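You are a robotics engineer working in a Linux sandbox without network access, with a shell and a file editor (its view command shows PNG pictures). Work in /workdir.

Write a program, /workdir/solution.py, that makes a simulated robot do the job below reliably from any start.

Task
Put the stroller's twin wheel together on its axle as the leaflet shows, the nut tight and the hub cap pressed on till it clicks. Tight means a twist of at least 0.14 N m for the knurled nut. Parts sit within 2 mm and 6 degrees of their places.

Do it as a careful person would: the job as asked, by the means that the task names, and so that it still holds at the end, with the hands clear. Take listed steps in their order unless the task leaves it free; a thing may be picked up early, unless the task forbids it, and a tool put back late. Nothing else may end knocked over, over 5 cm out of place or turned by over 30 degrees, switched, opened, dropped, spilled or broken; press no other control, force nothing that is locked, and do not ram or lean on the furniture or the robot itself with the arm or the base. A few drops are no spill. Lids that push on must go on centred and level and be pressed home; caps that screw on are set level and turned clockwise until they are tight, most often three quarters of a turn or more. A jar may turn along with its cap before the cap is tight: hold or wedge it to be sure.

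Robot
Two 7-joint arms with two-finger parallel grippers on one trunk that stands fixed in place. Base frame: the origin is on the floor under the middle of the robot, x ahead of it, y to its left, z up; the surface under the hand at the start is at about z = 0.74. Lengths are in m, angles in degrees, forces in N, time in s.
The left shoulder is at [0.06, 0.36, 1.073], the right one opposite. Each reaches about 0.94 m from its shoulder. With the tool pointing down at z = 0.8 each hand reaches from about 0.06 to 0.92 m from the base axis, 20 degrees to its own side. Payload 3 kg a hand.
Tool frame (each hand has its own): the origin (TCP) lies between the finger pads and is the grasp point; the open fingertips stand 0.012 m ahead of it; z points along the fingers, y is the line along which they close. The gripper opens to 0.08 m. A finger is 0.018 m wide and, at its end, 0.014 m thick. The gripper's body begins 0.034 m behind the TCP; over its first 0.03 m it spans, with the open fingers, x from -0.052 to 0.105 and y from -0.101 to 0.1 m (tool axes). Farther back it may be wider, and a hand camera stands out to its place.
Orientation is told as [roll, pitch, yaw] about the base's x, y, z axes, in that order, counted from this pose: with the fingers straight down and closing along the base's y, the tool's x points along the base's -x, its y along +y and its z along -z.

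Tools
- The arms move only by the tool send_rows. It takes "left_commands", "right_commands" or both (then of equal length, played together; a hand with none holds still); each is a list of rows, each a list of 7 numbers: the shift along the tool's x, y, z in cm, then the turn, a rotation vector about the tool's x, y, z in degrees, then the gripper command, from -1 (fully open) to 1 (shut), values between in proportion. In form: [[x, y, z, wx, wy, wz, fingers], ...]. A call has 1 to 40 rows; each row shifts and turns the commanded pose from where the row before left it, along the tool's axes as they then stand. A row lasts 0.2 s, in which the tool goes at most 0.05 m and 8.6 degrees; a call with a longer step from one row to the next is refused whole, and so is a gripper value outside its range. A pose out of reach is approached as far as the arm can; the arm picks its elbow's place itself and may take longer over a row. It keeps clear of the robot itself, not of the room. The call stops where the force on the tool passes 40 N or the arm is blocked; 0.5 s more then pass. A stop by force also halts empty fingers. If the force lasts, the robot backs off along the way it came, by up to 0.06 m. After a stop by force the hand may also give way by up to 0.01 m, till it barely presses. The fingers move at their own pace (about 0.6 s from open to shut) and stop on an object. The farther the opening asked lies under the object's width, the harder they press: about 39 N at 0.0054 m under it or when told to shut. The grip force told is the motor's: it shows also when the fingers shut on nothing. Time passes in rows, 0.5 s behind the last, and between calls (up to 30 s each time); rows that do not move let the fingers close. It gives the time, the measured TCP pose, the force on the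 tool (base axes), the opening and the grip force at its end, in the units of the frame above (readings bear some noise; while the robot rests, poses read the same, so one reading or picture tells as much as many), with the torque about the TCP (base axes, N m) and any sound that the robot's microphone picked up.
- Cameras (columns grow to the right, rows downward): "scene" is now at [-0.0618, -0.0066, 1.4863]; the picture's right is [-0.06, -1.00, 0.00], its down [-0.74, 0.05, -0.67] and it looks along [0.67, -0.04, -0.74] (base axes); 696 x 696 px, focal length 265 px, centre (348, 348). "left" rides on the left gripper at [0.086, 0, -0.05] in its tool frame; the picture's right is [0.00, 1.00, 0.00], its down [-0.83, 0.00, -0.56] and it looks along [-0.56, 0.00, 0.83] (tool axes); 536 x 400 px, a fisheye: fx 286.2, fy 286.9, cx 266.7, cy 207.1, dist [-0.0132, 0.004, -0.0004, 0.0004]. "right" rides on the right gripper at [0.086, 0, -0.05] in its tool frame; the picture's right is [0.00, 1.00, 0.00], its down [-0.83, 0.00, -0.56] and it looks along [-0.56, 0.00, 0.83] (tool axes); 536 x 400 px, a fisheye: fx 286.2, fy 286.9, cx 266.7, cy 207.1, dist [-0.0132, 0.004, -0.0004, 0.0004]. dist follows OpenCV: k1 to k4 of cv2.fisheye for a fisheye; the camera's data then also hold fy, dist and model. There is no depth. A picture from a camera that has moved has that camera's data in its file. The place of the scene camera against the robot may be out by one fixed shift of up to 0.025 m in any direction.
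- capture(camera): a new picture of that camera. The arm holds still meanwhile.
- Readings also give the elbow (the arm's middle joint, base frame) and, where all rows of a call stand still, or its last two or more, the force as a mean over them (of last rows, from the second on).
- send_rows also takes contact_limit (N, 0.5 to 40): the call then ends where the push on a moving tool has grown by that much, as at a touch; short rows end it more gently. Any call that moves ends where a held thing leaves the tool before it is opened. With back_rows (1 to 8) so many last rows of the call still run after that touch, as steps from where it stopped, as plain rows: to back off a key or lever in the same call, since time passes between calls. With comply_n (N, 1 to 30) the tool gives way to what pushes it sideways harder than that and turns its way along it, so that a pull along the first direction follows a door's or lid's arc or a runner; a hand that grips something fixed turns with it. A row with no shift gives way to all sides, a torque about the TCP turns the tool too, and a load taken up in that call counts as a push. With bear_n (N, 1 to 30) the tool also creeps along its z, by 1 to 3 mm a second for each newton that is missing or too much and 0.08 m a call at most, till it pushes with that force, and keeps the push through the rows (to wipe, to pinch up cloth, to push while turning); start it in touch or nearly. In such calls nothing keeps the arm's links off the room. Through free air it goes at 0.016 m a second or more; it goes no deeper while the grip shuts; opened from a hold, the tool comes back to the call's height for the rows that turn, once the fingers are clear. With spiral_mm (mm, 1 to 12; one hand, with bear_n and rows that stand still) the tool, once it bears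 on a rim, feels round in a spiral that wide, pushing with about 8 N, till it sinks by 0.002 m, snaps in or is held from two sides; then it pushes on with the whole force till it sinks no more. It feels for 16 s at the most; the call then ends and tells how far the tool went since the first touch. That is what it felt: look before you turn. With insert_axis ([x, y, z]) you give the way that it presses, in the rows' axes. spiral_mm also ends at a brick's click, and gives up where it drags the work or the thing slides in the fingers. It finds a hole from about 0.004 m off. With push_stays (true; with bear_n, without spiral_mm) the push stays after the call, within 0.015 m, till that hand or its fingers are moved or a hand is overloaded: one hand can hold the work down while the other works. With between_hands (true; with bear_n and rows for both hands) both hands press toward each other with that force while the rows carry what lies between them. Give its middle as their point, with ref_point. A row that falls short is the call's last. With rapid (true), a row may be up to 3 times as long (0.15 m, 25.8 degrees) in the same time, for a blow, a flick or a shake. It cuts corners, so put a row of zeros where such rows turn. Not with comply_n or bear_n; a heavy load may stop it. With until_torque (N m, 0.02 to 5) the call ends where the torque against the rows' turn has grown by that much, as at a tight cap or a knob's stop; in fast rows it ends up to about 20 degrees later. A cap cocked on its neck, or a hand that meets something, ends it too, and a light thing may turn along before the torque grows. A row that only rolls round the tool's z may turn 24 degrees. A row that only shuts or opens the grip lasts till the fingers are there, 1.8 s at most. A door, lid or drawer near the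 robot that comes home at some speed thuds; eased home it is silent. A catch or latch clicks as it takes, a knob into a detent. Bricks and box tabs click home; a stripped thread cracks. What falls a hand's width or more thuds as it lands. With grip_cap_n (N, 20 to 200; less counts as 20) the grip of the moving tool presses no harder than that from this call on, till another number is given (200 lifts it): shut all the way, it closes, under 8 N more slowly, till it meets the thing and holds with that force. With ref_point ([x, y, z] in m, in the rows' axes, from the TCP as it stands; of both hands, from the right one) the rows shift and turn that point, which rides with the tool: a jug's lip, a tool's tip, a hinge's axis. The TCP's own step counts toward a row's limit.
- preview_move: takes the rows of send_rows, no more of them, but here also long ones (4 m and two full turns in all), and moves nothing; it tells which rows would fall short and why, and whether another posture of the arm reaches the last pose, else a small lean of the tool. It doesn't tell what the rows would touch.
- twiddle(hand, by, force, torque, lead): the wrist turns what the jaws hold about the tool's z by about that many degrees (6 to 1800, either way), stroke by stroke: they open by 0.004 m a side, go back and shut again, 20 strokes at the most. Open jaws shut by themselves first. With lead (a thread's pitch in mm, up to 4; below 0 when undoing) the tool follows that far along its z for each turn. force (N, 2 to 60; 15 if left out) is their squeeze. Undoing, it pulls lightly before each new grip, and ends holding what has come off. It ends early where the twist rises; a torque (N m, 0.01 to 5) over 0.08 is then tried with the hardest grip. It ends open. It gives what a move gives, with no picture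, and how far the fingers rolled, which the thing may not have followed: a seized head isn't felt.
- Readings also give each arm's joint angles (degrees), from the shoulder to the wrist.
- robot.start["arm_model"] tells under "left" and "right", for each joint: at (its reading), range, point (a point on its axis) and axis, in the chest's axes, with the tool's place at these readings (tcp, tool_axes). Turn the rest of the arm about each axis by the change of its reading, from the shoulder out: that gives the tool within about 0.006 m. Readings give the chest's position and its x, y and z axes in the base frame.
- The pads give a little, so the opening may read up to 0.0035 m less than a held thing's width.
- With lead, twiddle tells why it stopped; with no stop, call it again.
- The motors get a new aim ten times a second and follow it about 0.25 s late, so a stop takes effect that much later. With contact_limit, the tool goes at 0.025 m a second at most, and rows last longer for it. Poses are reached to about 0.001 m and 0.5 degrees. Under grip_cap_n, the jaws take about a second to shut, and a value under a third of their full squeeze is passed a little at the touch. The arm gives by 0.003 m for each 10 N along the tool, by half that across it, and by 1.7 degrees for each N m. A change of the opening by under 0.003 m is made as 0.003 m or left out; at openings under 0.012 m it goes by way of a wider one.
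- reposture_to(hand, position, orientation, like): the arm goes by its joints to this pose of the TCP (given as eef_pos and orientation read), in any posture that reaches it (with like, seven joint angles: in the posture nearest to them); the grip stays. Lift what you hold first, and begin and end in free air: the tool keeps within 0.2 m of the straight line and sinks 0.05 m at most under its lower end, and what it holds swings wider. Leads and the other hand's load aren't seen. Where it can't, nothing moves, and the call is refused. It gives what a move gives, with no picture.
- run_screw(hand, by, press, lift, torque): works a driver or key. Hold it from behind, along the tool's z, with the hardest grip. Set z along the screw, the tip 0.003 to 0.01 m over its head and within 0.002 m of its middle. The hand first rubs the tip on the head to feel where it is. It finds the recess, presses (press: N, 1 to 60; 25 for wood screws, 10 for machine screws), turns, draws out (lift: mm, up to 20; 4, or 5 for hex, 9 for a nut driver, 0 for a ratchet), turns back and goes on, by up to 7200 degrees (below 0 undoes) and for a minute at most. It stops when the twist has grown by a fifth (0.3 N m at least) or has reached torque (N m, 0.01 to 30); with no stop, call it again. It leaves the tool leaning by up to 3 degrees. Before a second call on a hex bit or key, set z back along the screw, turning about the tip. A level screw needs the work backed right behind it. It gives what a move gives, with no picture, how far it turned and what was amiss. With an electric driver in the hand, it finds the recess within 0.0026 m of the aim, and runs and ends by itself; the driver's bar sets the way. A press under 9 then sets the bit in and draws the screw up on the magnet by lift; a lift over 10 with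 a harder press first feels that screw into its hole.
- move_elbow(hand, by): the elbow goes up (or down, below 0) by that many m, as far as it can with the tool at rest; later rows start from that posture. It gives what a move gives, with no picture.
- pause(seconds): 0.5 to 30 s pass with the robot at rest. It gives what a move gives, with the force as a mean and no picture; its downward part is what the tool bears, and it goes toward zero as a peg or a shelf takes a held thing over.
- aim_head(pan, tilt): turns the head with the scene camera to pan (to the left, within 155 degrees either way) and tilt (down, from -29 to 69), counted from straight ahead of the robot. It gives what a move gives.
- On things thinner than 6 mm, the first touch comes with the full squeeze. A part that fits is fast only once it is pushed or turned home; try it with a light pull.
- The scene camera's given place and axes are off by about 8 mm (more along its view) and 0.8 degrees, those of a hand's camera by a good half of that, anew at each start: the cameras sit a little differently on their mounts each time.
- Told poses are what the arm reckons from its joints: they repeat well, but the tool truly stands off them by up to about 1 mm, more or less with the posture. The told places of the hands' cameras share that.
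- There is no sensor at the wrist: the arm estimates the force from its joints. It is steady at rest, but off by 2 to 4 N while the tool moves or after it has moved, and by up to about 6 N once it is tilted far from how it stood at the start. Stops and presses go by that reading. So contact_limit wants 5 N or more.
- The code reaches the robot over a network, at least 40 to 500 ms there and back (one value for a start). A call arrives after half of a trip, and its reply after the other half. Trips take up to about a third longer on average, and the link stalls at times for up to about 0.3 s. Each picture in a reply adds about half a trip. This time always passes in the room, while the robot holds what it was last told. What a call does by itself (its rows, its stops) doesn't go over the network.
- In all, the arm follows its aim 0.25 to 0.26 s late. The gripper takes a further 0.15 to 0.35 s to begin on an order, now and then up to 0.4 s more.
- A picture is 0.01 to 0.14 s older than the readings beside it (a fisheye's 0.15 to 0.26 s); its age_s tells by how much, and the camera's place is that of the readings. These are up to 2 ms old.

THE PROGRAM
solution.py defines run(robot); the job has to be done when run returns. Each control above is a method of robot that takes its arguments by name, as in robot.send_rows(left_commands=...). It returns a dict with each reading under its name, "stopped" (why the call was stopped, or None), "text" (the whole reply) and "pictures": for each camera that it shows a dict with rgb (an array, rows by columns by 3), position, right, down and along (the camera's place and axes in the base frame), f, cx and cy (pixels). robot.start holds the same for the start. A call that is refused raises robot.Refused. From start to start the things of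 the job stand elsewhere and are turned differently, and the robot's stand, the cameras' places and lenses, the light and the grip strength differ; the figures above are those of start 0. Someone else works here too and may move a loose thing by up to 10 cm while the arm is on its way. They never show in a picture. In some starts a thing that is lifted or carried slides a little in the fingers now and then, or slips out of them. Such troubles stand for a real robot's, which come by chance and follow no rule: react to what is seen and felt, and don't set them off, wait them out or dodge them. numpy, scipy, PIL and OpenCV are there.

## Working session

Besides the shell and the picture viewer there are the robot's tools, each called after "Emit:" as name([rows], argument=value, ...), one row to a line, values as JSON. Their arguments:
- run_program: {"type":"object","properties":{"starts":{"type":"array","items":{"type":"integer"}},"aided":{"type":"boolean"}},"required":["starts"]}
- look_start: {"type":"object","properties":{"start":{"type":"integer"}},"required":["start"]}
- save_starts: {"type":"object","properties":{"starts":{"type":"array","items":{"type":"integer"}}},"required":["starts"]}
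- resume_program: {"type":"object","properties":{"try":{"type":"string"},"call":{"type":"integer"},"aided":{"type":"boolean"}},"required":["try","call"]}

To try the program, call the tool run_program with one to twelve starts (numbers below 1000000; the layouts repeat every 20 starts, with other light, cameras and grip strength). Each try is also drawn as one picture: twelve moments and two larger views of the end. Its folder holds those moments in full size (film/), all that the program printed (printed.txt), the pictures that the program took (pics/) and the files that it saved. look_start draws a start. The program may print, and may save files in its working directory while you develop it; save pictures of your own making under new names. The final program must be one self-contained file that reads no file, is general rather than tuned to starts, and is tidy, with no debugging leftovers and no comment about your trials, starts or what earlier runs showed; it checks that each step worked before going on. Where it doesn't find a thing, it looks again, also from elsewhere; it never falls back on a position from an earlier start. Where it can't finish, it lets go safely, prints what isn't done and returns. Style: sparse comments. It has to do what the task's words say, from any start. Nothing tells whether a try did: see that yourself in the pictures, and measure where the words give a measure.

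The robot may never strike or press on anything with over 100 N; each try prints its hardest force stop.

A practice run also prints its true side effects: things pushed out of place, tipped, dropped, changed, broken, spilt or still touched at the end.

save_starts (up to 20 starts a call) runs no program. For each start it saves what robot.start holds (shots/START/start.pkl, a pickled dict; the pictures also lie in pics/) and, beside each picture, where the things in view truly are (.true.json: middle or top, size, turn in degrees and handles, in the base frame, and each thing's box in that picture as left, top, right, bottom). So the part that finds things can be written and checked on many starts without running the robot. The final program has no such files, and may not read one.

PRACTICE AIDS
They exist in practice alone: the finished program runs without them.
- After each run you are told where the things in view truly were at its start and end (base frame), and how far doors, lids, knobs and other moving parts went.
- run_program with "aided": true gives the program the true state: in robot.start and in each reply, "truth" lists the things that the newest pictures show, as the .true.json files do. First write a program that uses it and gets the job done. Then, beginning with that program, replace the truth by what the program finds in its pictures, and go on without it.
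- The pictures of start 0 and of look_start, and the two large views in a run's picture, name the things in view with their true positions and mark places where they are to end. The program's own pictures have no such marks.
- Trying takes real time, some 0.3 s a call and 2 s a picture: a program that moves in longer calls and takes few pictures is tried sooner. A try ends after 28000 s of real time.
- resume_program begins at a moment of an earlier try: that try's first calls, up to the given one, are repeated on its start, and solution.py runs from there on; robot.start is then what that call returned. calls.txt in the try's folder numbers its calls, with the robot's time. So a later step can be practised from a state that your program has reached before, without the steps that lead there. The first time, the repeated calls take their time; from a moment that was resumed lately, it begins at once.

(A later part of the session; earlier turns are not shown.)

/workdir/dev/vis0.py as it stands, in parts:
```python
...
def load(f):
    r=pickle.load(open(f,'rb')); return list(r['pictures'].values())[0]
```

```bash
cd /workdir; sed -n 195,222p src/60_job.py; cat dev/debug_tail.py; cat dev/lg.sh dev/call.py dev/replay.py; ls runs
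```

```text
    def sight_axle(self, arm):
        """With an empty hand, measures the axle wheel, following it if it was moved."""
        views = self.views_of(arm, self.axle.pose.p)
        if self.track_axle(arm, views):
            return views
        raise Setback("the axle wheel is not where it was")

    # ---- taking and laying down

    def take(self, arm, thing, grip):
        """Grips a thing and lifts it. Returns its pose in the tool's frame."""
        kind = thing.kind
        top = max(place[2] for place, _ in thing.discs())
        lowest = grip.tool.place(finger_points(kind.width, grip.opening))[:, 2].min()
        clear = (top + 8 * MM - lowest) * UP
        arm.opening = OPEN if kind.radius < 15 * MM else grip.opening
        self.travel(arm, grip.tool.shifted(clear))
        if arm.lower(grip.tool.shifted(clear), 5 * MM, 10):
            raise Setback(f"something is in the way over the {kind.name}")
        flat = thing.pose.tilt < 1
        spread = leeway(3, 3, 0.05, 0.05, 0.05, 0.05) if flat else leeway(1.5, 1.5, 1, 3, 3, 3)
        pose, share = fit(kind.edges, [arm.look()], thing.pose, spread, reaches=(5, 3, 2, 1.5, 1.2))
        shift = pose.p - thing.pose.p
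        note("pregrasp", np.round(shift / MM, 2), "share %.2f" % share)
        if share < 0.3 or np.linalg.norm(shift) > 4 * MM:
            raise Setback(f"the {kind.name} is not where it was")
        thing.pose = pose


# ======== practice logging (not part of the final program)
import pickle as _pickle, traceback as _tb, time as _time
_S = dict(log=[], truth={}, t=0.0, n=0, lines=[])
_NAMES = {'axle wheel': 'axle wheel', 'loose wheel': 'loose wheel', 'brake ring': 'brake ring', 'washer': 'nylon washer', 'bearing': 'ball bearing',
          'spacer sleeve': 'spacer sleeve', 'leg bracket': 'leg bracket', 'knurled nut': 'knurled nut', 'hub cap': 'hub cap'}
def Held(arm, kind, hold):
    return Thing(kind, arm.pose @ hold)
def _show(x):
    if not isinstance(x, Thing):
        return str(x)
    c = x.middle if x.kind is not AXLE else x.pose.place(31 * MM * UP)
    s = '[%s %.3f,%.3f,%.4f t%.0f q%.2f' % (x.kind.name.split()[-1][:5], *c, x.pose.tilt, x.score)
    ts = [t for t in _S.get('now', []) if t['name'] == _NAMES[x.kind.name]]
    if ts:
        t = min(ts, key=lambda t: np.linalg.norm(t['centre'] - c))
        s += ' err %.1f,%.1f,%.1f T%d' % (*((c - t['centre']) / MM), t['tilt'])
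        if x.kind is NUT: s += ' axleyaw %s' % [t['yaw'] for t in _S['now'] if t['name'] == 'axle wheel']
    return s + ']'
def note(*w):
    np.set_printoptions(suppress=True, linewidth=200, precision=2)
    _S['lines'].append('%4.0f #%d p%d ' % (_S['t'], _S['n'], _S.get('pics', 0) - 1) + ' '.join(map(_show, w)))
class _Tap:
    def __init__(s, robot):
        s._r = robot; s.start = robot.start; s.Refused = robot.Refused
        _S['log'].append(('start', {}, robot.start))
    def __getattr__(s, name):
        f = getattr(s._r, name)
        def call(**k):
            r = f(**k); _S['n'] += 1
            _S['t'] = r.get('time_s', _S['t'])
            if name == 'capture':
                _S['pics'] = _S.get('pics', 0) + 1
                if 'truth' in r: _S['now'] = [t for t in r['truth'] if 'size' in t]
            _S['log'].append((name, k, r))
            odd = [key for key in r if 'leant' in key or 'slip' in key]
            st = r.get('stopped')
            if odd or (st and 'as much as was asked' not in st and 'until_torque' not in k and 'spiral_mm' not in k): note('!!', (st or '')[:170], odd)
            if r.get('heard'): note('HEARD', r['heard'])
            return r
        return call
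_run = run
def run(robot):
    t0 = _time.process_time()
    try:
        _run(_Tap(robot))
    except Exception:
        note('CRASH', _tb.format_exc()[-900:]); print(_tb.format_exc()[-600:])
    finally:
        open('log.txt', 'w').write('\n'.join(_S['lines']) + '\n')
        _pickle.dump(_S['log'], open('tap.pkl', 'wb'))
        print('cpu %.0f s; flags:' % (_time.process_time() - t0), ' | '.join(l[:110] for l in _S['lines'] if any(k in l for k in ('SETBACK', '!!', 'SPIRAL', 'COAX')))[:700])
#!/bin/bash
# usage: lg.sh run from_call to_call [width]
awk -v a=$2 -v b=$3 '{n=substr($2,2)+0; if(n>=a && n<=b) print}' /workdir/runs/$1/log.txt | sed -e 's/the commanded pose is now.*//' -e 's/^ *[0-9]* //' -e 's/ q0.00//' | tr -s ' ' | cut -c1-${4:-170}
import pickle,sys,numpy as np
np.set_printoptions(suppress=True,precision=2,linewidth=200)
log=pickle.load(open(f'/workdir/runs/{sys.argv[1]}/tap.pkl','rb'))
for n in range(int(sys.argv[2]),int(sys.argv[3])+1):
    name,k,r=log[n]
    hand='left' if 'left_commands' in k or k.get('camera')=='left' or k.get('hand')=='left' else 'right'
    rows=k.get(hand+'_commands')
    opts={a:b for a,b in k.items() if 'commands' not in a}
    if name=='capture': print(n,'capture',hand); continue
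    print(n,name,hand,len(rows) if rows else '',np.array(rows)[:,:6].sum(0) if rows else '',round(rows[-1][6],2) if rows else '',opts,'->','t%.0f'%r['time_s'],r[hand+'_eef_pos'],r[hand+'_orientation'],'F',r[hand+'_wrist_force'],'M',r[hand+'_moment'],'w',r[hand+'_grip_width'],(r['stopped'] or '')[:int(sys.argv[4]) if len(sys.argv)>4 else 60],r.get('heard') or '')
"""Replays a run offline and stores the arguments of chosen steps."""
import pickle,sys,os,types,numpy as np
def replay(run,hook):
    log=pickle.load(open(f'/workdir/runs/{run}/tap.pkl','rb'))
    src=open(f'/workdir/runs/{run}/solution.py').read().split('# ======== practice logging')[0]
    m=types.ModuleType('sol'); sys.modules['sol']=m; exec(compile(src,'sol','exec'),m.__dict__)
    m.Held=lambda *a:None
    class R:
        start=log[0][2]; n=0; truth=None; pic=-1
        class Refused(Exception): pass
        def __getattr__(s,name):
            def call(**k):
                R.n+=1
                assert log[R.n][0]==name,(R.n,name,log[R.n][0])
                r=log[R.n][2]
                if name=='capture':
                    R.pic+=1; r['pictures'][k['camera']]['truth']=r.get('truth'); r['pictures'][k['camera']]['no']=R.pic
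                return r
            return call
    hook(m,R)
    m.run(R())
def pv(v): return dict(picture=v.picture,tool=(v.tool.p,v.tool.R),opening=v.opening,cast=v.cast,camera=(v.camera.p,v.camera.R))
if __name__=='__main__':
  for run in sys.argv[1:]:
    rec=[]
    def hook(m,R):
        f=m.fit_in_hand
        def g(kind,hold,views):
            out=f(kind,hold,views)
            rec.append(dict(what='hand',run=run,n=R.n,kind=kind.name,hold=(hold.p,hold.R),views=[pv(v) for v in views],out=(out[0].p,out[0].R)))
            return out
        m.fit_in_hand=g
        oa=m.Job.on_axle
        def h(self,arm,kind,seat):
            vs=[]; look=arm.look
            arm.look=lambda:(vs.append(look()),vs[-1])[1]
            out=oa(self,arm,kind,seat); del arm.look
            rec.append(dict(what='axle',run=run,n=R.n,kind=kind.name,seat=seat,axle=self.axle.pose.p,stack=[(k.name,z) for k,z in self.bench.stack],views=[pv(v) for v in vs]))
            return out
        m.Job.on_axle=h
    try: replay(run,hook)
    except Exception as e: print(run,'ended',repr(e)[:100])
    pickle.dump(rec,open(f'/workdir/runs/{run}/rec.pkl','wb')); print(run,len(rec))
002_start13
003_start6
004_start9
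005_start0
006_start0
007_start0
008_start0
009_start0
010_start0
011_start0
012_start0
013_start101
013_start102
013_start103
013_start106
013_start108
013_start109
013_start113
013_start114
013_start115
013_start119
014_start0
014_start17
015_start1
015_start10
015_start11
015_start14
015_start15
015_start2
015_start3
015_start4
015_start5
015_start6
015_start7
015_start8
```

```bash
cd /workdir; grep -h '!!' runs/015*/log.txt | cut -c1-260 | sed -e 's/^ *[0-9]* #[0-9]* p[0-9]* //' | sort | uniq -c | sort -rn | head -30; python3 - <<'E'
import pickle
log=pickle.load(open('/workdir/runs/015_start1/tap.pkl','rb'))
print(len(log))
for n,(name,k,r) in enumerate(log):
    if r.get('stopped') and 'as much as' not in r['stopped'] and 'until_torque' not in k:
        print(n,name,{a:b for a,b in k.items() if 'commands' not in a}); print(r['text'][:1500]); print(list(r.keys())); break
E
ls runs/015_start1; tail -3 runs/015_start1/calls.txt | cut -c1-200
```

```text
      2 !! stopped in row 2 (left hand): the arm was blocked (forearm on something outside); the commanded pose is now the measured one ['the left forearm leant on something, up to 29 N']
      2 !!  ['the left forearm leant on something, up to 19 N']
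      2 !!  ['the left forearm leant on something, up to 16 N']
      2 !!  ['the left forearm leant on something, up to 14 N']
      2 !!  ['the left forearm leant on something, up to 12 N']
      1 !! stopped in row 6 (right hand): the held thing left the tool; the commanded pose is now the measured one []
      1 !! stopped in row 4 (left hand): the force on the tool passed its limit at 40 N (the readings are from after the stop); the commanded pose is now the measured one []
      1 !! stopped in row 3 (right hand): the held thing left the tool; the commanded pose is now the measured one []
      1 !! stopped in row 3 (left hand): the held thing left the tool; the commanded pose is now the measured one []
      1 !! stopped in row 3 (left hand): the force on the tool passed its limit at 40 N (the readings are from after the stop); the commanded pose is now the measured one []
      1 !! stopped in row 14 (left hand): the arm was blocked (forearm on something outside); the commanded pose is now the measured one ['the left forearm leant on something, up to 55 N']
      1 !! stopped in row 12 (left hand): the arm was blocked (forearm on something outside); the commanded pose is now the measured one ['the left forearm leant on something, up to 62 N']
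      1 !! stopped in row 11 (left hand): the arm was blocked; the commanded pose is now the measured one ['the left forearm leant on something, up to 54 N']
      1 !! stopped in row 10 (left hand): the held thing left the tool; the commanded pose is now the measured one []
      1 !! stopped in row 10 (left hand): the force on the tool passed its limit at 40 N (the readings are from after the stop); the commanded pose is now the measured one []
      1 !! stopped in row 1 (right hand): the held thing left the tool; the commanded pose is now the measured one []
      1 !! stopped in row 1 (right hand): the force on the tool passed its limit at 40 N (the readings are from after the stop); the commanded pose is now the measured one []
      1 !!  ['the left forearm leant on something, up to 8 N']
      1 !!  ['the left forearm leant on something, up to 33 N']
      1 !!  ['the left forearm leant on something, up to 24 N']
734
256 send_rows {'bear_n': 7, 'spiral_mm': 3, 'insert_axis': [-0.064532308252958, 0.006966708686559318, 0.9978912997724865]}
time_s: 375.7
left_eef_pos: [0.6063, -0.0859, 0.8292]
left_orientation: [-0.3, 3.1, -94.1]
left_wrist_force: [0.1, 0.7, 0.5]
left_mean force: [-0.03, 0.03, 3.44]
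left_moment: [-0.06, -0.12, 0.1]
left_grip_width: 0.0121
left_grasp_force: 26.4
left_joint angles: [11.8, 53.2, 36.4, 84.3, -37.6, 57.1, -34.7]
left_elbow: [0.3369, 0.252, 1.209]
right_eef_pos: [0.3795, -0.3596, 0.98]
right_orientation: [0.1, 0.2, 0.1]
right_wrist_force: [1.7, 0.7, 2.3]
right_mean force: [1.56, 0.78, 2.62]
right_moment: [-0.06, 0.11, 0.0]
right_grip_width: 0.08
right_grasp_force: 0.1
right_joint angles: [-15.9, -35.6, 17.8, 165.6, 13.7, 49.7, -10.4]
right_elbow: [-0.0489, -0.303, 1.3759]
left joints allow a turn about the tool's z of: [180.0, -190.0]
the left tool went since the first touch: [-0.0002, -0.0008, -0.0572]
chest position: [-0.0, 0.0001, 1.0729]
chest axes: [[1.0, 0.0, 0.0], [0.0, 1.0, 0.0], [0.0, 0.0, 1.0]]
head pan, tilt: [-1.0, 37.5]
stopped in row 2 (left hand): it sank and bears again, or is held from two sides; the commanded pose is now the measured one
['stopped', 'text', 'time_s', 'left_eef_pos', 'left_orientation', 'left_wrist_force', 'left_mean force', 'left_moment', 'left_grip_width', 'left_grasp_force', 'left_joint angles', 'left_elbow', 'right_eef_pos', 'right_orientation', 'right_wrist_force', 'right_mean force', 'right_moment', 'right_grip_width', 'right_grasp_force', 'right_joint angles', 'right_elbow', "left joints allow a turn about the tool's z of", 'the left tool went since the first touch', 'chest position', 'chest axes', 'head pan, tilt', 'stopped in row 2 (left hand)', 'truth', 'pictures']
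calls.txt
film
film.png
log.txt
pics
printed.txt
rec.pkl
solution.py
tap.pkl
731 1177.5 s send_rows
732 1177.6 s capture
733 1180.2 s send_rows
```

```bash
cd /workdir; cat runs/015_start1/log.txt | cut -c1-200 | head -120
```

```text
  24 #22 p5 rods [0.77 0.21 0.  ]
  45 #40 p11 calibrate left [-0.5 -0.5  4.3] [-0.06 -0.24 -0.18] share 0.93 [wheel 0.606,-0.086,0.8071 t0 q0.00 err 0.5,0.2,0.1 T0]
  69 #59 p17 calibrate right [ 5.1  3.5 -6.2] [-0.31 -0.01 -0.23] share 0.95 [wheel 0.605,-0.086,0.8071 t0 q0.00 err -0.7,0.3,0.1 T0]
  69 #59 p17 stock [wheel 0.605,-0.086,0.8071 t0 q0.00 err -0.7,0.2,0.1 T0] [wheel 0.778,-0.238,0.7630 t0 q0.71 err -3.0,1.0,0.0 T0] [brack 0.796,0.035,0.7660 t0 q0.75 err -0.3,-0.6,0.0 T0] [ring 0.69
  85 #66 p19 inspect [nut 0.612,0.027,0.7560 t0 q0.93 err 0.4,0.2,-0.0 T0 axleyaw [-99.0]]
  85 #66 p19 grip left [-80.  -0.  -0.] open 0.045 firm 1 cost 0.0 [nut 0.612,0.027,0.7560 t0 q0.93 err 0.4,0.2,-0.0 T0 axleyaw [-99.0]]
  96 #70 p20 pregrasp [-0.24  0.14  0.  ] share 0.47
 110 #81 p20 took 0.0269 [nut 0.612,0.028,0.7759 t0 q0.00 err -0.1,0.6,19.9 T0 axleyaw [-99.0]]
 126 #85 p20 laid [ 0.28 -0.38  0.1 ]
 133 #89 p20 == brake ring
 138 #95 p22 axle left moved [ 1.18  0.08 -0.08] tilt 0.0 share 0.94
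 144 #101 p24 inspect [ring 0.693,0.039,0.7540 t0 q0.78 err 0.3,0.2,0.0 T0]
 144 #101 p24 grip left [-70.  -0.   0.] open 0.069 firm 1 cost 0.0 [ring 0.693,0.039,0.7540 t0 q0.78 err 0.3,0.2,0.0 T0]
 154 #105 p25 pregrasp [-0.11 -0.06  0.01] share 0.56
 163 #111 p25 took 0.0508 [ring 0.693,0.039,0.7748 t0 q0.00 err -0.0,0.2,20.8 T0]
 172 #119 p27 axle left moved [-0.1  -0.03  0.03] tilt 0.0 share 0.97
 172 #119 p27 in hand [ 0.06 -0.09 -0.02 -0.09 -0.89 -0.  ] share 0.46 [ring 0.606,-0.086,0.8812 t1 q0.00 err 0.0,0.0,0.2 T0]
 182 #126 p27 enter False -8.1 [0.3, -1.0, 0.1]
 188 #127 p27 sink False -0.4 [0.7, -2.4, 2.5]
 200 #137 p29 axle left moved [-0.02 -0.05  0.13] tilt 0.0 share 0.95
 200 #137 p29   on axle? dz 0.4 dxy 0.2 tilt 2.2 share 0.52 colour 0.99 [ring 0.606,-0.086,0.7806 t2 q0.57 err 0.2,0.2,0.6 T0]
 200 #137 p29 == washer
 206 #143 p31 inspect [washe 0.624,0.160,0.7595 t0 q0.93 err 0.6,0.4,0.5 T0]
 206 #143 p31 grip left [-60.   8.   0.] open 0.038 firm 1 cost 0.8 [washe 0.624,0.160,0.7595 t0 q0.93 err 0.6,0.4,0.5 T0]
 216 #147 p32 pregrasp [-0.27 -0.67  0.01] share 0.82
 227 #154 p32 took 0.0192 [washe 0.623,0.159,0.7800 t0 q0.00 err -0.1,-0.5,21.0 T0]
 236 #162 p34 axle left moved [ 0.15  0.18 -0.02] tilt 0.0 share 0.96
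 236 #162 p34 in hand [-1.92 -0.17  1.98  0.89 12.06  0.03] share 0.58 [washe 0.605,-0.087,0.8774 t12 q0.00 err -0.6,-1.3,-0.6 T14]
 244 #167 p34 enter False -6.8 [0.4, -3.3, 0.9]
 246 #168 p34 sink True 27.4 [-0.2, 0.0, 0.6]
 258 #178 p36 axle left moved [-0.03  0.12  0.06] tilt 0.0 share 0.95
 258 #178 p36   on axle? dz 0.5 dxy 0.6 tilt 3.3 share 0.78 colour 0.84 [washe 0.606,-0.085,0.7862 t3 q0.83 err 0.1,-0.2,1.2 T0]
 258 #178 p36 == bearing
 264 #184 p38 inspect [beari 0.694,0.196,0.7615 t0 q0.90 err 0.8,0.5,0.5 T0]
 264 #184 p38 grip left [-60.   0.   0.] open 0.039 firm 1 cost 0.0 [beari 0.694,0.196,0.7615 t0 q0.90 err 0.8,0.5,0.5 T0]
 274 #188 p39 pregrasp [-0.38 -0.42 -0.  ] share 0.90
 290 #200 p39 took 0.0212 [beari 0.693,0.196,0.7809 t0 q0.00 err 0.1,0.7,19.9 T0]
 300 #208 p41 axle left moved [-0.03 -0.08 -0.  ] tilt 0.0 share 0.97
 300 #208 p41 in hand [-0.13 -0.24 -0.05 -0.6  -0.17 -0.  ] share 0.87 [beari 0.608,-0.086,0.8818 t1 q0.00 err 0.6,-0.6,-0.2 T1]
 306 #211 p41 enter False -8.0 [1.0, 1.1, 0.4]
 308 #212 p41 sink True 28.8 [2.2, 1.5, -0.8]
 320 #222 p43 axle left moved [ 0.14 -0.04  0.09] tilt 0.0 share 0.97
 320 #222 p43   on axle? dz -0.5 dxy 0.3 tilt 6.7 share 0.56 colour 0.85 [beari 0.606,-0.086,0.7901 t7 q0.61 err 0.3,0.3,0.1 T0]
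 320 #222 p43 == spacer sleeve
 326 #228 p45 inspect [sleev 0.802,0.230,0.7610 t0 q0.74 err 0.4,0.1,0.0 T0]
 326 #228 p45 grip left [-24.  -0.   0.] open 0.031 firm 1 cost 0.1 [sleev 0.802,0.230,0.7610 t0 q0.74 err 0.4,0.1,0.0 T0]
 335 #232 p46 pregrasp [-0.28  0.24 -0.01] share 0.54
 350 #243 p46 took 0.0126 [sleev 0.802,0.230,0.7806 t0 q0.00 err -0.0,0.2,19.6 T0]
 361 #251 p48 axle left moved [-0.08  0.18 -0.01] tilt 0.0 share 0.96
 361 #251 p48 in hand [-0.42 -0.08  0.1  -0.26 -3.36 -0.01] share 0.70 [sleev 0.608,-0.087,0.8907 t3 q0.00 err -0.2,-1.1,-0.3 T0]
 367 #255 p48 enter True -0.4 [-0.4, 0.3, 1.2]
 376 #256 p48 SPIRAL -57.8 stopped in row 2 (left hand): it sank and bears again, or is held from two sides; the commanded pose is now the measured one
 388 #266 p50 axle left moved [-0.04 -0.07 -0.02] tilt 0.0 share 0.96
 388 #266 p50   on axle? dz -1.6 dxy 0.3 tilt 5.7 share 0.38 colour 0.12 [sleev 0.606,-0.085,0.8036 t6 q0.43 err -0.4,1.4,-1.4 T0]
 388 #266 p50 == leg bracket
 393 #272 p52 inspect [brack 0.797,0.034,0.7660 t0 q0.59 err 1.2,-2.0,0.0 T0] [brack 0.871,-0.070,0.7660 t0 q0.30 err 75.0,-106.4,0.0 T0]
 393 #272 p52 grip left [-55.  -8.   0.] open 0.056 firm 0 cost 11.2 [brack 0.797,0.034,0.7660 t0 q0.59 err 1.2,-2.0,0.0 T0]
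 403 #276 p53 pregrasp [-0.78  1.22 -0.01] share 0.58
 416 #286 p53 took 0.0366 [brack 0.796,0.035,0.7858 t0 q0.00 err 0.4,-0.8,19.8 T0]
 431 #290 p53 laid [ 1.44 -0.21  0.59]
 442 #300 p55 inspect [brack 0.434,0.039,0.7560 t0 q0.58 err 1.2,-1.4,0.0 T0]
 442 #300 p55 grip left [-77.  -0.  -0.] open 0.056 firm 1 cost 0.0 [brack 0.434,0.039,0.7560 t0 q0.58 err 1.2,-1.4,0.0 T0]
 451 #304 p56 pregrasp [-0.44  0.69  0.  ] share 0.62
 464 #313 p56 took 0.0371 [brack 0.434,0.039,0.7758 t0 q0.00 err 1.0,-0.7,19.8 T0]
 473 #321 p58 axle left moved [ 0.17 -0.02  0.02] tilt 0.0 share 0.53
 473 #321 p58 in hand [ 0.47  0.09 -0.3  -0.34  0.09 -0.  ] share 0.69 [brack 0.607,-0.084,0.8951 t0 q0.00 err 1.0,-0.4,0.1 T0]
 482 #326 p58 enter False -7.0 [0.9, 0.2, -1.3]
 490 #327 p58 sink False -0.2 [0.8, 0.1, -1.9]
 502 #337 p60 axle left moved [-0.2  -0.01  0.05] tilt 0.0 share 0.80
 502 #337 p60   on axle? dz 0.3 dxy 1.0 tilt 6.4 share 0.50 colour 0.00 [brack 0.607,-0.086,0.8056 t6 q0.55 err 0.8,-2.2,0.6 T2]
 502 #337 p60 == bearing
 510 #343 p62 inspect [beari 0.694,0.255,0.7615 t0 q0.93 err 0.5,0.4,0.5 T0]
 510 #343 p62 grip left [-50.   0.   0.] open 0.039 firm 1 cost 0.0 [beari 0.694,0.255,0.7615 t0 q0.93 err 0.5,0.4,0.5 T0]
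 520 #347 p63 pregrasp [-0.26 -0.32 -0.  ] share 0.89
 534 #358 p63 took 0.0208 [beari 0.693,0.255,0.7812 t0 q0.00 err 0.4,0.1,20.2 T0]
 544 #366 p65 axle left moved [ 0.12 -0.01  0.01] tilt 0.0 share 0.83
 544 #366 p65 in hand [-0.21 -0.12 -0.05 -0.4  -0.35 -0.  ] share 0.80 [beari 0.606,-0.086,0.8805 t0 q0.00 err 0.4,-0.9,-0.5 T0]
 556 #375 p65 enter True -1.8 [-0.1, -1.5, 1.6]
 563 #376 p65 SPIRAL -42.1 stopped in row 2 (left hand): it sank and bears again, or is held from two sides; the commanded pose is now the measured one
 574 #386 p67 axle left moved [-0.05 -0.02  0.07] tilt 0.0 share 0.80
 574 #386 p67   on axle? dz -0.5 dxy 0.3 tilt 4.0 share 0.56 colour 0.83 [beari 0.606,-0.085,0.8192 t4 q0.61 err 0.2,-0.2,0.2 T1]
 574 #386 p67 == washer
 581 #392 p69 inspect [washe 0.623,0.215,0.7595 t0 q0.95 err 0.5,0.2,0.5 T0]
 581 #392 p69 grip left [-30.  -4.   0.] open 0.038 firm 1 cost 0.5 [washe 0.623,0.215,0.7595 t0 q0.95 err 0.5,0.2,0.5 T0]
 590 #396 p70 pregrasp [ 0.35 -0.39  0.01] share 0.75
 606 #408 p70 took 0.0193 [washe 0.624,0.215,0.7798 t0 q0.00 err 0.9,-0.0,20.8 T0]
 615 #416 p72 axle left moved [0.12 0.24 0.11] tilt 0.0 share 0.75
 615 #416 p72 in hand [ 0.06 -0.13 -0.06 -0.09 -2.2   0.  ] share 0.63 [washe 0.607,-0.086,0.8792 t2 q0.00 err -0.3,-1.1,0.2 T1]
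 628 #425 p72 enter False -7.0 [0.3, 0.6, -0.4]
 632 #426 p72 sink False -0.4 [1.4, 1.0, -0.3]
 644 #436 p74 axle left moved [-0.17 -0.2   0.11] tilt 0.0 share 0.80
 644 #436 p74   on axle? dz -0.4 dxy 0.4 tilt 3.6 share 0.59 colour 1.00 [washe 0.606,-0.085,0.8243 t4 q0.64 err 0.3,-0.2,0.3 T0]
 644 #436 p74 == loose wheel
 654 #443 p76 axle right moved [-1.08  0.05  0.03] tilt 0.0 share 0.79
 659 #449 p78 inspect [wheel 0.780,-0.238,0.7630 t0 q1.03 err -0.6,0.6,0.0 T0]
 659 #449 p78 grip right [50.  0.  0.] open 0.053 firm 1 cost 0.0 [wheel 0.780,-0.238,0.7630 t0 q1.03 err -0.6,0.6,0.0 T0]
 669 #453 p79 pregrasp [-0.04  0.5   0.04] share 0.91
 679 #460 p79 took 0.0354 [wheel 0.780,-0.238,0.7828 t1 q0.00 err -1.3,1.0,19.8 T0]
 681 #461 p79 !! stopped in row 6 (right hand): the held thing left the tool; the commanded pose is now the measured one []
 681 #461 p79 HEARD thud
 683 #462 p79 SETBACK the loose wheel slipped out of the fingers
 693 #469 p81 inspect [wheel 0.779,-0.239,0.7630 t0 q0.97 err -0.5,0.4,0.0 T0]
 693 #469 p81 grip right [50.  0. -0.] open 0.053 firm 1 cost 0.0 [wheel 0.779,-0.239,0.7630 t0 q0.97 err -0.5,0.4,0.0 T0]
 702 #473 p82 pregrasp [-0.09  0.4   0.05] share 0.85
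 712 #479 p82 took 0.0353 [wheel 0.779,-0.238,0.7828 t0 q0.00 err -1.2,0.8,19.8 T0]
 721 #487 p84 axle right moved [-0.23 -0.11  0.1 ] tilt 0.0 share 0.43
 721 #487 p84 in hand [ 0.21  0.64 -0.64  0.35 -0.35 -0.  ] share 1.02 [wheel 0.605,-0.086,0.8915 t1 q0.00 err -1.3,0.4,0.5 T1]
 730 #493 p84 enter False -7.6 [0.0, -0.3, 0.7]
 735 #494 p84 sink False -0.1 [0.0, -0.9, 3.4]
 746 #504 p86   on axle? dz 0.6 dxy 0.5 tilt 0.3 share 0.91 colour 0.77 [wheel 0.605,-0.085,0.8388 t0 q0.96 err -1.0,-0.1,0.8 T0]
 746 #504 p86 == washer
 758 #511 p88 axle left moved [1.17 0.66 0.62] tilt 0.8 share 0.73
 765 #517 p90 inspect [washe 0.624,0.270,0.7595 t0 q0.93 err 0.5,0.3,0.5 T0] [washe 0.702,0.254,0.7422 t22 q0.27 err 78.7,-16.3,-16.8 T0] [washe 0.701,0.190,0.7426 t18 q0.34 err 78.5,-80.4,-16.4 T0]
 765 #517 p90 grip left [-40.  -4.  -0.] open 0.038 firm 1 cost 0.4 [washe 0.624,0.270,0.7595 t0 q0.93 err 0.5,0.3,0.5 T0]
 775 #521 p91 pregrasp [-0.18 -0.19  0.  ] share 0.83
 790 #533 p91 took 0.0199 [washe 0.624,0.271,0.7793 t0 q0.00 err 0.8,1.0,20.3 T0]
 800 #541 p93 axle left moved [-0.08  0.25  0.42] tilt 0.4 share 0.94
 800 #541 p93 in hand [-0.12 -0.26 -0.25 -0.34 -2.01  0.02] share 0.72 [washe 0.606,-0.085,0.8805 t2 q0.00 err 0.2,-0.8,0.5 T2]
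 813 #550 p93 enter False -7.4 [2.2, -0.5, 0.3]
 814 #551 p93 sink False -0.4 [1.9, -1.1, -0.1]
```

View /workdir/runs/015_start1/film.png

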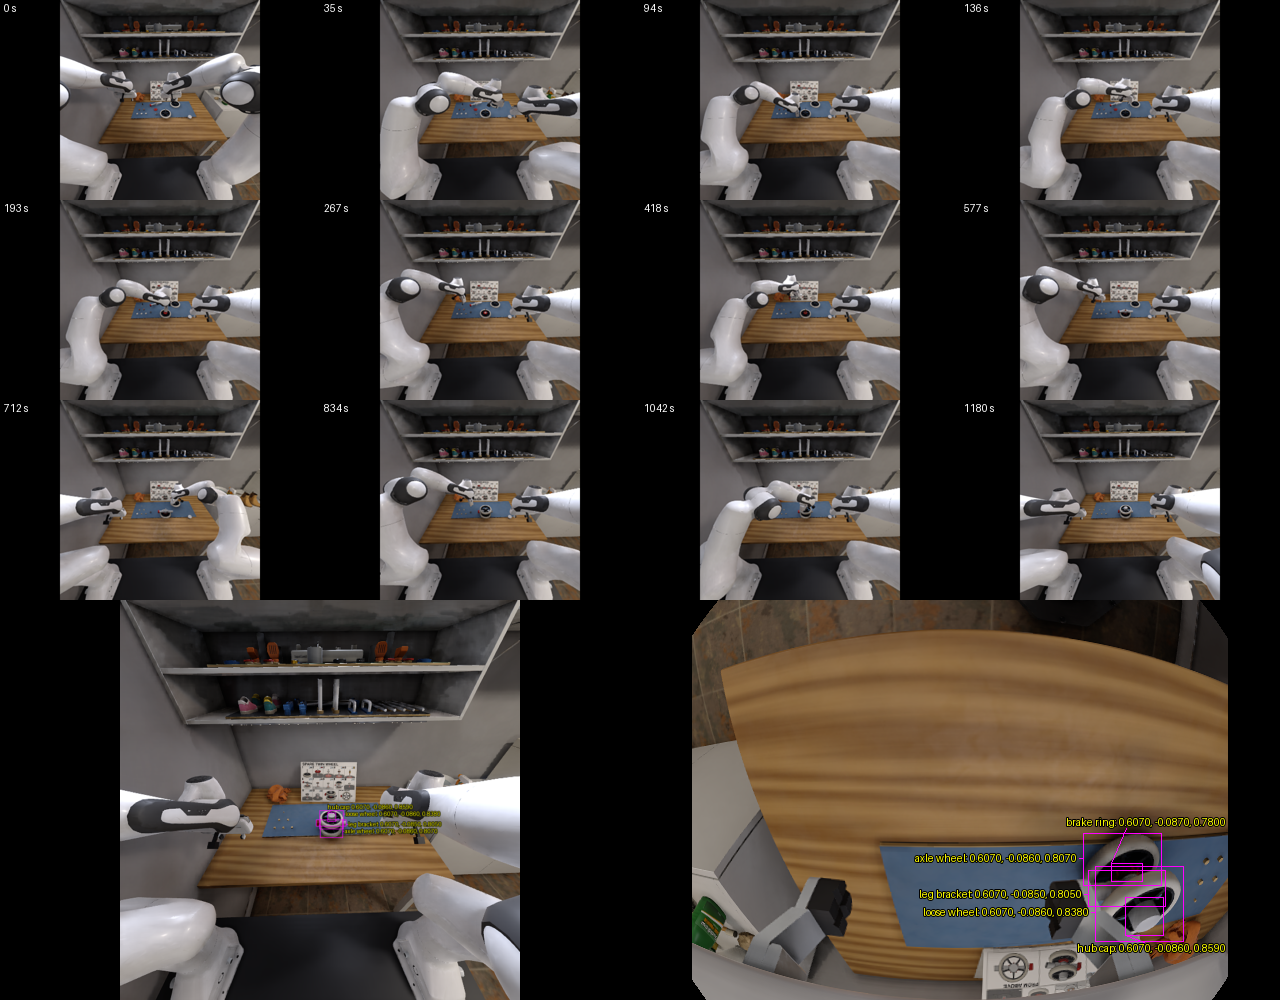

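```bash
cd /workdir; sed -n 121,200p runs/015_start1/log.txt | cut -c1-200; cat dev/elbow.py; cat dev/data.py; cat dev/t_seat.py
```

```text
 825 #561 p95 axle left moved [ 0.03 -0.34  0.41] tilt 0.3 share 0.96
 825 #561 p95   on axle? dz 0.5 dxy 0.6 tilt 2.6 share 0.75 colour 1.00 [washe 0.607,-0.086,0.8531 t3 q0.80 err 0.5,0.3,0.1 T0]
 825 #561 p95 == knurled nut
 830 #567 p97 inspect [nut 0.645,0.102,0.7560 t0 q0.94 err 0.6,-0.4,0.0 T0 axleyaw [-99.0]]
 830 #567 p97 grip left [-70.  -0.  -0.] open 0.045 firm 1 cost 0.0 [nut 0.645,0.102,0.7560 t0 q0.94 err 0.6,-0.4,0.0 T0 axleyaw [-99.0]]
 841 #571 p98 pregrasp [ 0.02 -0.61  0.01] share 0.59
 857 #583 p98 took 0.0272 [nut 0.645,0.101,0.7759 t0 q0.00 err 0.8,-0.8,19.9 T0 axleyaw [-99.0]]
 868 #591 p100 axle left moved [ 0.12 -0.29  0.59] tilt 0.6 share 0.90
 868 #591 p100 in hand [-0.07 -0.04  0.01  0.33  0.35 -0.  ] share 0.65 [nut 0.606,-0.085,0.8844 t0 q0.00 err 1.1,0.6,0.4 T0 axleyaw [-99.0]]
 876 #597 p100 nut on -0.6
 884 #598 p100   wind 264 sank 2.50 [0.1, -0.02, 0.09] [-3.6, 3.9, 12.1] 0.0272 False
 909 #607 p100   wind 264 sank 3.40 [-0.07, -0.09, 0.05] [-2.8, 5.0, 12.2] 0.0256 False
 934 #617 p100   wind 264 sank 1.60 [-0.1, 0.2, 0.18] [0.8, 2.6, 12.1] 0.0256 False
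 964 #628 p100   wind 264 sank 1.60 [0.19, -0.01, 0.06] [0.7, 2.5, 11.3] 0.0256 False
 986 #635 p100   wind 264 sank 1.20 [0.06, -0.16, 0.04] [-4.5, 4.5, 11.7] 0.0256 False
1010 #642 p100   wind 264 sank 1.60 [-0.15, -0.12, 0.01] [-3.7, 5.4, 11.7] 0.0256 False
1033 #650 p100   wind 264 sank 1.50 [0.08, -0.04, 0.13] [-3.5, 2.9, 13.0] 0.0256 False
1055 #657 p100   wind 264 sank 1.20 [-0.17, 0.1, 0.19] [-3.5, 4.3, 13.1] 0.0256 False
1076 #668 p100   wind 26 sank 0.20 [0.06, -0.11, 0.29] [0.4, -1.7, -0.5] 0.0256 True
1077 #669 p100   wind 1 sank -0.10 [-0.06, 0.04, 0.17] [1.3, -0.3, -2.6] 0.0256 True
1082 #671 p100   tighten 0.17 [0.08, 0.25, 0.69] [-7.3, 6.1, 20.1] 0.0259 0.8631 [26.  -0.2 -0.4]
1085 #672 p100   tighten 0.17 [-0.02, 0.31, 0.57] [-8.7, 4.5, 19.9] 0.0265 0.8631 [21.7 -0.3 -0.3]
1088 #673 p100   tighten 0.17 [0.14, 0.29, 0.57] [-6.8, 5.5, 20.6] 0.027 0.8631 [17.6 -0.2 -0.4]
1089 #674 p100 nut top 84.3 [0.38, 0.17, 0.2]
1101 #684 p102 axle left moved [ 0.9  -1.18  0.71] tilt 0.1 share 0.98
1101 #684 p102   on axle? dz -0.0 dxy 0.4 tilt 1.7 share 0.63 colour 1.00 [nut 0.608,-0.087,0.8621 t2 q0.68 err 0.7,-0.8,0.1 T0 axleyaw [-101.0]]
1101 #684 p102 == hub cap
1113 #691 p104 axle right moved [-0.81  0.19  0.66] tilt 0.3 share 0.91
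1118 #697 p106 inspect [cap 0.549,-0.373,0.7584 t23 q0.73 err 0.9,0.3,-2.6 T21]
1118 #697 p106 grip right [ -5. -23.   0.] open 0.061 firm 1 cost 0.2 [cap 0.549,-0.373,0.7584 t23 q0.73 err 0.9,0.3,-2.6 T21]
1127 #701 p107 pregrasp [-1.45  0.29  0.92] share 0.53
1140 #708 p107 took 0.0428 [cap 0.548,-0.373,0.7792 t26 q0.00 err -0.1,0.3,18.2 T21]
1150 #716 p109 axle right moved [-0.53 -0.15  0.8 ] tilt 0.3 share 0.83
1150 #716 p109 in hand [-2.9   0.21 -0.23 -1.01  5.73  0.01] share 0.62 [cap 0.605,-0.085,0.8985 t6 q0.00 err -0.5,2.3,-1.5 T5]
1164 #721 p109 cap 6 -1.0 [1.0, 0.7, 2.6] None
1166 #722 p109 HEARD snap
1166 #722 p109 cap 10 -2.3 [0.4, -0.1, 0.2] snap
1178 #732 p111 axle right moved [0.62 0.35 0.64] tilt 0.2 share 0.96
1178 #732 p111   on axle? dz -1.9 dxy 0.7 tilt 2.2 share 0.55 colour 1.00 [cap 0.607,-0.086,0.8578 t2 q0.60 err -0.4,0.1,-1.2 T0]
1178 #732 p111   on axle? dz 2.7 dxy 0.8 tilt 12.5 share 0.36 colour 1.00 [cap 0.606,-0.082,0.8626 t13 q0.36 err -1.1,3.6,3.6 T0]
import pickle,sys,numpy as np
sys.path.insert(0,'dev')
np.set_printoptions(suppress=True,precision=0,linewidth=200)
def rows(run,hand):
    log=pickle.load(open(f'/workdir/runs/{run}/tap.pkl','rb'))
    sg=1 if hand=='left' else -1
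    S=np.array([.06,.36*sg,1.073])
    for n,(name,k,r) in enumerate(log):
        if n and (hand+'_commands' not in k and k.get('hand')!=hand): continue
        p=np.array(r[hand+'_eef_pos']);e=np.array(r[hand+'_elbow'])
        az=np.arctan2(p[1]-S[1],p[0]-S[0]); off=(e-S)@[-np.sin(az),np.cos(az),0]
        tw=(r[hand+'_orientation'][2]-np.degrees(az)+45*sg+180)%360-180
        yield n,p,tw,off,e,np.array(r[hand+'_joint angles'])
if __name__=='__main__':
    last=None
    for n,p,tw,off,e,q in rows(sys.argv[1],sys.argv[2]):
        if int(sys.argv[3])<=n<=int(sys.argv[4]) and (last is None or np.abs(q-last).max()>8):
            print(n,p*1000,'tw %.0f off %.0f ey %.0f'%(tw,off*1e3,e[1]*1e3),q); last=q
import pickle,glob,numpy as np,cv2,sys
def load_src(*extra):
    ns={'__name__':'core'}
    import types
    m=types.ModuleType('core'); sys.modules['core']=m
    src=''.join(open(f).read()+'\n\n' for f in sorted(glob.glob('/workdir/src/[0-9]*.py')))
    open('/workdir/dev/_core.py','w').write(src)
    exec(compile(src,'/workdir/dev/_core.py','exec'),m.__dict__)
    return m
def sets():
    for f in sorted(glob.glob('/workdir/runs/013_*/data.pkl')):
        yield int(f.split('start')[1].split('/')[0]),pickle.load(open(f,'rb'))
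def overlay(C,edges,pose,view,half=60,size=360,reach=1.5):
    t=C.Trace(edges,pose,view).measure(reach)
    c=t.uv.mean(0) if len(t.uv) else view.project(pose.p); k=size/(2*half)
    M=np.array([[k,0,size/2-k*c[0]],[0,k,size/2-k*c[1]]])
    im=cv2.warpAffine(view.picture['rgb'][:,:,::-1].copy(),M,(size,size),flags=cv2.INTER_CUBIC)
    g=min(2.5,200/max(np.percentile(im,99),1)); im=(im*max(g,1.0)).clip(0,255).astype(np.uint8)
    w=t.weights(pose,1.5) if len(t.uv) else []
    for uv,ww in zip(t.uv,w):
        p=M@np.r_[uv,1]; cv2.circle(im,(int(p[0]*16),int(p[1]*16)),16,(0,255,0) if ww>0.4 else (255,0,255),-1,cv2.LINE_AA,4)
    return im
def sheet(ims,cols,out='/workdir/dev/a.png'):
    ims=list(ims)
    while len(ims)%cols: ims.append(ims[0]*0)
    cv2.imwrite(out,np.vstack([np.hstack(ims[i:i+cols]) for i in range(0,len(ims),cols)]))
def label(im,s):
    cv2.putText(im,s,(3,14),0,0.45,(0,255,255),1); return im

NAMES={'washer':'nylon washer','bearing':'ball bearing'}
def records(C,what,pattern='runs/*/rec.pkl'):
    kinds={k.name:k for k in vars(C).values() if isinstance(k,C.Kind)}
    for f in sorted(glob.glob('/workdir/'+pattern)):
        for r in pickle.load(open(f,'rb')):
            if r['what']!=what: continue
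            r['kind']=kinds[r['kind']]
            vs=[]
            for d in r['views']:
                v=C.View(d['picture'],C.Pose(*d['tool']),d['opening'],np.zeros(6),d['cast']); v.camera=C.Pose(*d['camera']); vs.append(v)
            r['views']=vs
            for k in ('hold','out'):
                if k in r: r[k]=C.Pose(*r[k])
            yield r
def truth_near(view,kind,p):
    ts=[t for t in view.picture['truth'] or [] if t['name']==NAMES.get(kind.name,kind.name) and 'size' in t]
    return min(ts,key=lambda t:np.linalg.norm(t['centre']-p)) if ts else None
import sys; sys.path.insert(0,'/workdir/dev')
from data import *
C=load_src(); MM=1e-3; np.set_printoptions(suppress=True,precision=2,linewidth=200)
import collections
L=[]; C.note=lambda *w:L.append(w[0].strip())
res=collections.defaultdict(list)
for r in records(C,'axle',sys.argv[1] if len(sys.argv)>1 else 'runs/01[45]*/rec.pkl'):
    i=len(r['stack']); k=r['kind']
    if r['run']<'016':
        for v in r['views']: v.camera=v.camera.shifted(-.3*MM*C.UP)
    t=truth_near(r['views'][0],k,r['axle']+r['seat']*C.UP)
    there=t is not None and C.apart(t['centre'],r['axle'])<.01
    for j in (i,i+1):
        if j>10: continue
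        kind,seat=C.STEPS[j]; L.clear()
        h=C.height_on_axle(kind,C.Pose(r['axle']+seat*C.UP),r['axle']+C.ROD_LENGTH*C.UP,r['views'])
        w=L[0].split(); res[j,j==i].append((float(w[1]),float(w[7]),float(w[9])))
        if (j==i and (h is None or abs(h)>2*MM)) or (j!=i and h is not None): print(r['run'],r['n'],j,kind.name,'pos' if j==i else 'NEG','there' if there else 'unseen',h and round(h*1e3,1),'|',' | '.join(L[:2]))
for j in range(11):
    p=np.array(res[j,True]); n=np.array(res[j,False] or [[0,0,0]])
    print(j,C.STEPS[j][0].name,'pos med',np.median(p,0),'min',p.min(0),'neg max',n.max(0))
```

```bash
cd /workdir; for r in 015_start1 015_start4 015_start8 015_start15 015_start6; do echo == $r; grep -n -B2 -A4 'left the tool' runs/$r/log.txt | cut -c1-190 | sed -e 's/the commanded pose.*//'; done 2>&1 | head -70
```

```text
== 015_start1
97- 669 #453 p79 pregrasp [-0.04  0.5   0.04] share 0.91
98- 679 #460 p79 took 0.0354 [wheel 0.780,-0.238,0.7828 t1 q0.00 err -1.3,1.0,19.8 T0]
99: 681 #461 p79 !! stopped in row 6 (right hand): the held thing left the tool; 
100- 681 #461 p79 HEARD thud
101- 683 #462 p79 SETBACK the loose wheel slipped out of the fingers
102- 693 #469 p81 inspect [wheel 0.779,-0.239,0.7630 t0 q0.97 err -0.5,0.4,0.0 T0]
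103- 693 #469 p81 grip right [50.  0. -0.] open 0.053 firm 1 cost 0.0 [wheel 0.779,-0.239,0.7630 t0 q0.97 err -0.5,0.4,0.0 T0]
== 015_start4
7-  88 #69 p20 pregrasp [-0.07 -0.11  0.  ] share 0.63
8- 104 #81 p20 took 0.027 [nut 0.516,-0.097,0.7764 t0 q0.00 err 0.8,-0.2,20.4 T0 axleyaw [-90.0]]
9: 105 #82 p20 !! stopped in row 1 (right hand): the held thing left the tool; 
10- 107 #83 p20 SETBACK the knurled nut slipped out of the fingers
11- 108 #84 p20 == brake ring
12- 117 #91 p22 axle left moved [0.72 1.24 0.03] tilt 0.0 share 0.95
13- 122 #97 p24 inspect [ring 0.621,0.082,0.7540 t0 q0.77 err 0.4,0.5,-0.0 T0]
--
60- 377 #274 p53 pregrasp [0.28 0.22 0.01] share 0.76
61- 392 #286 p53 took 0.036 [brack 0.780,0.040,0.7847 t0 q0.00 err 0.7,-1.1,18.7 T0]
62: 396 #288 p53 !! stopped in row 10 (left hand): the held thing left the tool; 
63: 396 #288 p53 SETBACK the left hand was stopped on its way: stopped in row 10 (left hand): the held thing left the tool; 
64- 404 #296 p55 inspect [brack 0.666,-0.165,0.7635 t32 q0.42 err 114.2,-189.8,-2.5 T0]
65- 409 #302 p57 inspect [brack 0.634,0.014,0.7560 t0 q0.15 err 82.0,-11.2,-10.0 T0]
66- 416 #308 p59 inspect
67- 427 #320 p63 inspect [brack 0.553,0.024,0.7660 t0 q0.60 err 0.9,-0.8,-0.0 T0] [brack 0.621,-0.180,0.7665 t33 q0.47 err 69.1,-205.0,0.5 T0] [brack 0.626,-0.111,0.7666 t33 q0.32 err 74.0,-
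--
92- 575 #421 p80 pregrasp [ 0.3  -0.32  0.  ] share 0.87
93- 584 #427 p80 took 0.0189 [washe 0.574,0.215,0.7791 t0 q0.00 err 0.5,0.3,20.1 T0]
94: 587 #429 p80 !! stopped in row 3 (left hand): the held thing left the tool; 
95- 587 #429 p80 HEARD thud
96: 587 #429 p80 SETBACK the left hand was stopped on its way: stopped in row 3 (left hand): the held thing left the tool; 
97- 595 #437 p82 inspect [washe 0.581,0.188,0.7515 t0 q1.00 err 0.4,0.9,0.5 T0]
98- 595 #437 p82 grip left [-70.   0.   0.] open 0.038 firm 1 cost 1.9 [washe 0.581,0.188,0.7515 t0 q1.00 err 0.4,0.9,0.5 T0]
99- 606 #441 p83 pregrasp [ 0.18 -0.93  0.  ] share 0.88
100- 615 #448 p83 took 0.0186 [washe 0.582,0.187,0.7714 t0 q0.00 err 0.6,-0.1,20.4 T0]
== 015_start8
152-1129 #696 p113 pregrasp [ 3.02 -0.82 -0.01] share 0.46
153-1146 #708 p113 took 0.0433 [cap 0.622,-0.379,0.7808 t3 q0.00 err 3.1,-1.1,15.8 T0]
154:1149 #710 p113 !! stopped in row 3 (right hand): the held thing left the tool; 
155-1149 #710 p113 HEARD thud
156:1149 #710 p113 SETBACK the right hand was stopped on its way: stopped in row 3 (right hand): the held thing left the tool; 
157-1156 #718 p115 inspect [cap 0.604,-0.340,0.7610 t31 q0.69 err 2.1,-0.2,-3.0 T29]
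158-1161 #724 p117 inspect [cap 0.604,-0.341,0.7604 t31 q0.70 err 2.5,-0.5,-3.6 T29]
159-1161 #724 p117 grip right [ -2. -31.  -0.] open 0.061 firm 1 cost 0.2 [cap 0.604,-0.341,0.7604 t31 q0.70 err 2.5,-0.5,-3.6 T29]
160-1170 #728 p118 pregrasp [0.93 0.58 0.54] share 0.50
== 015_start15
== 015_start6
```

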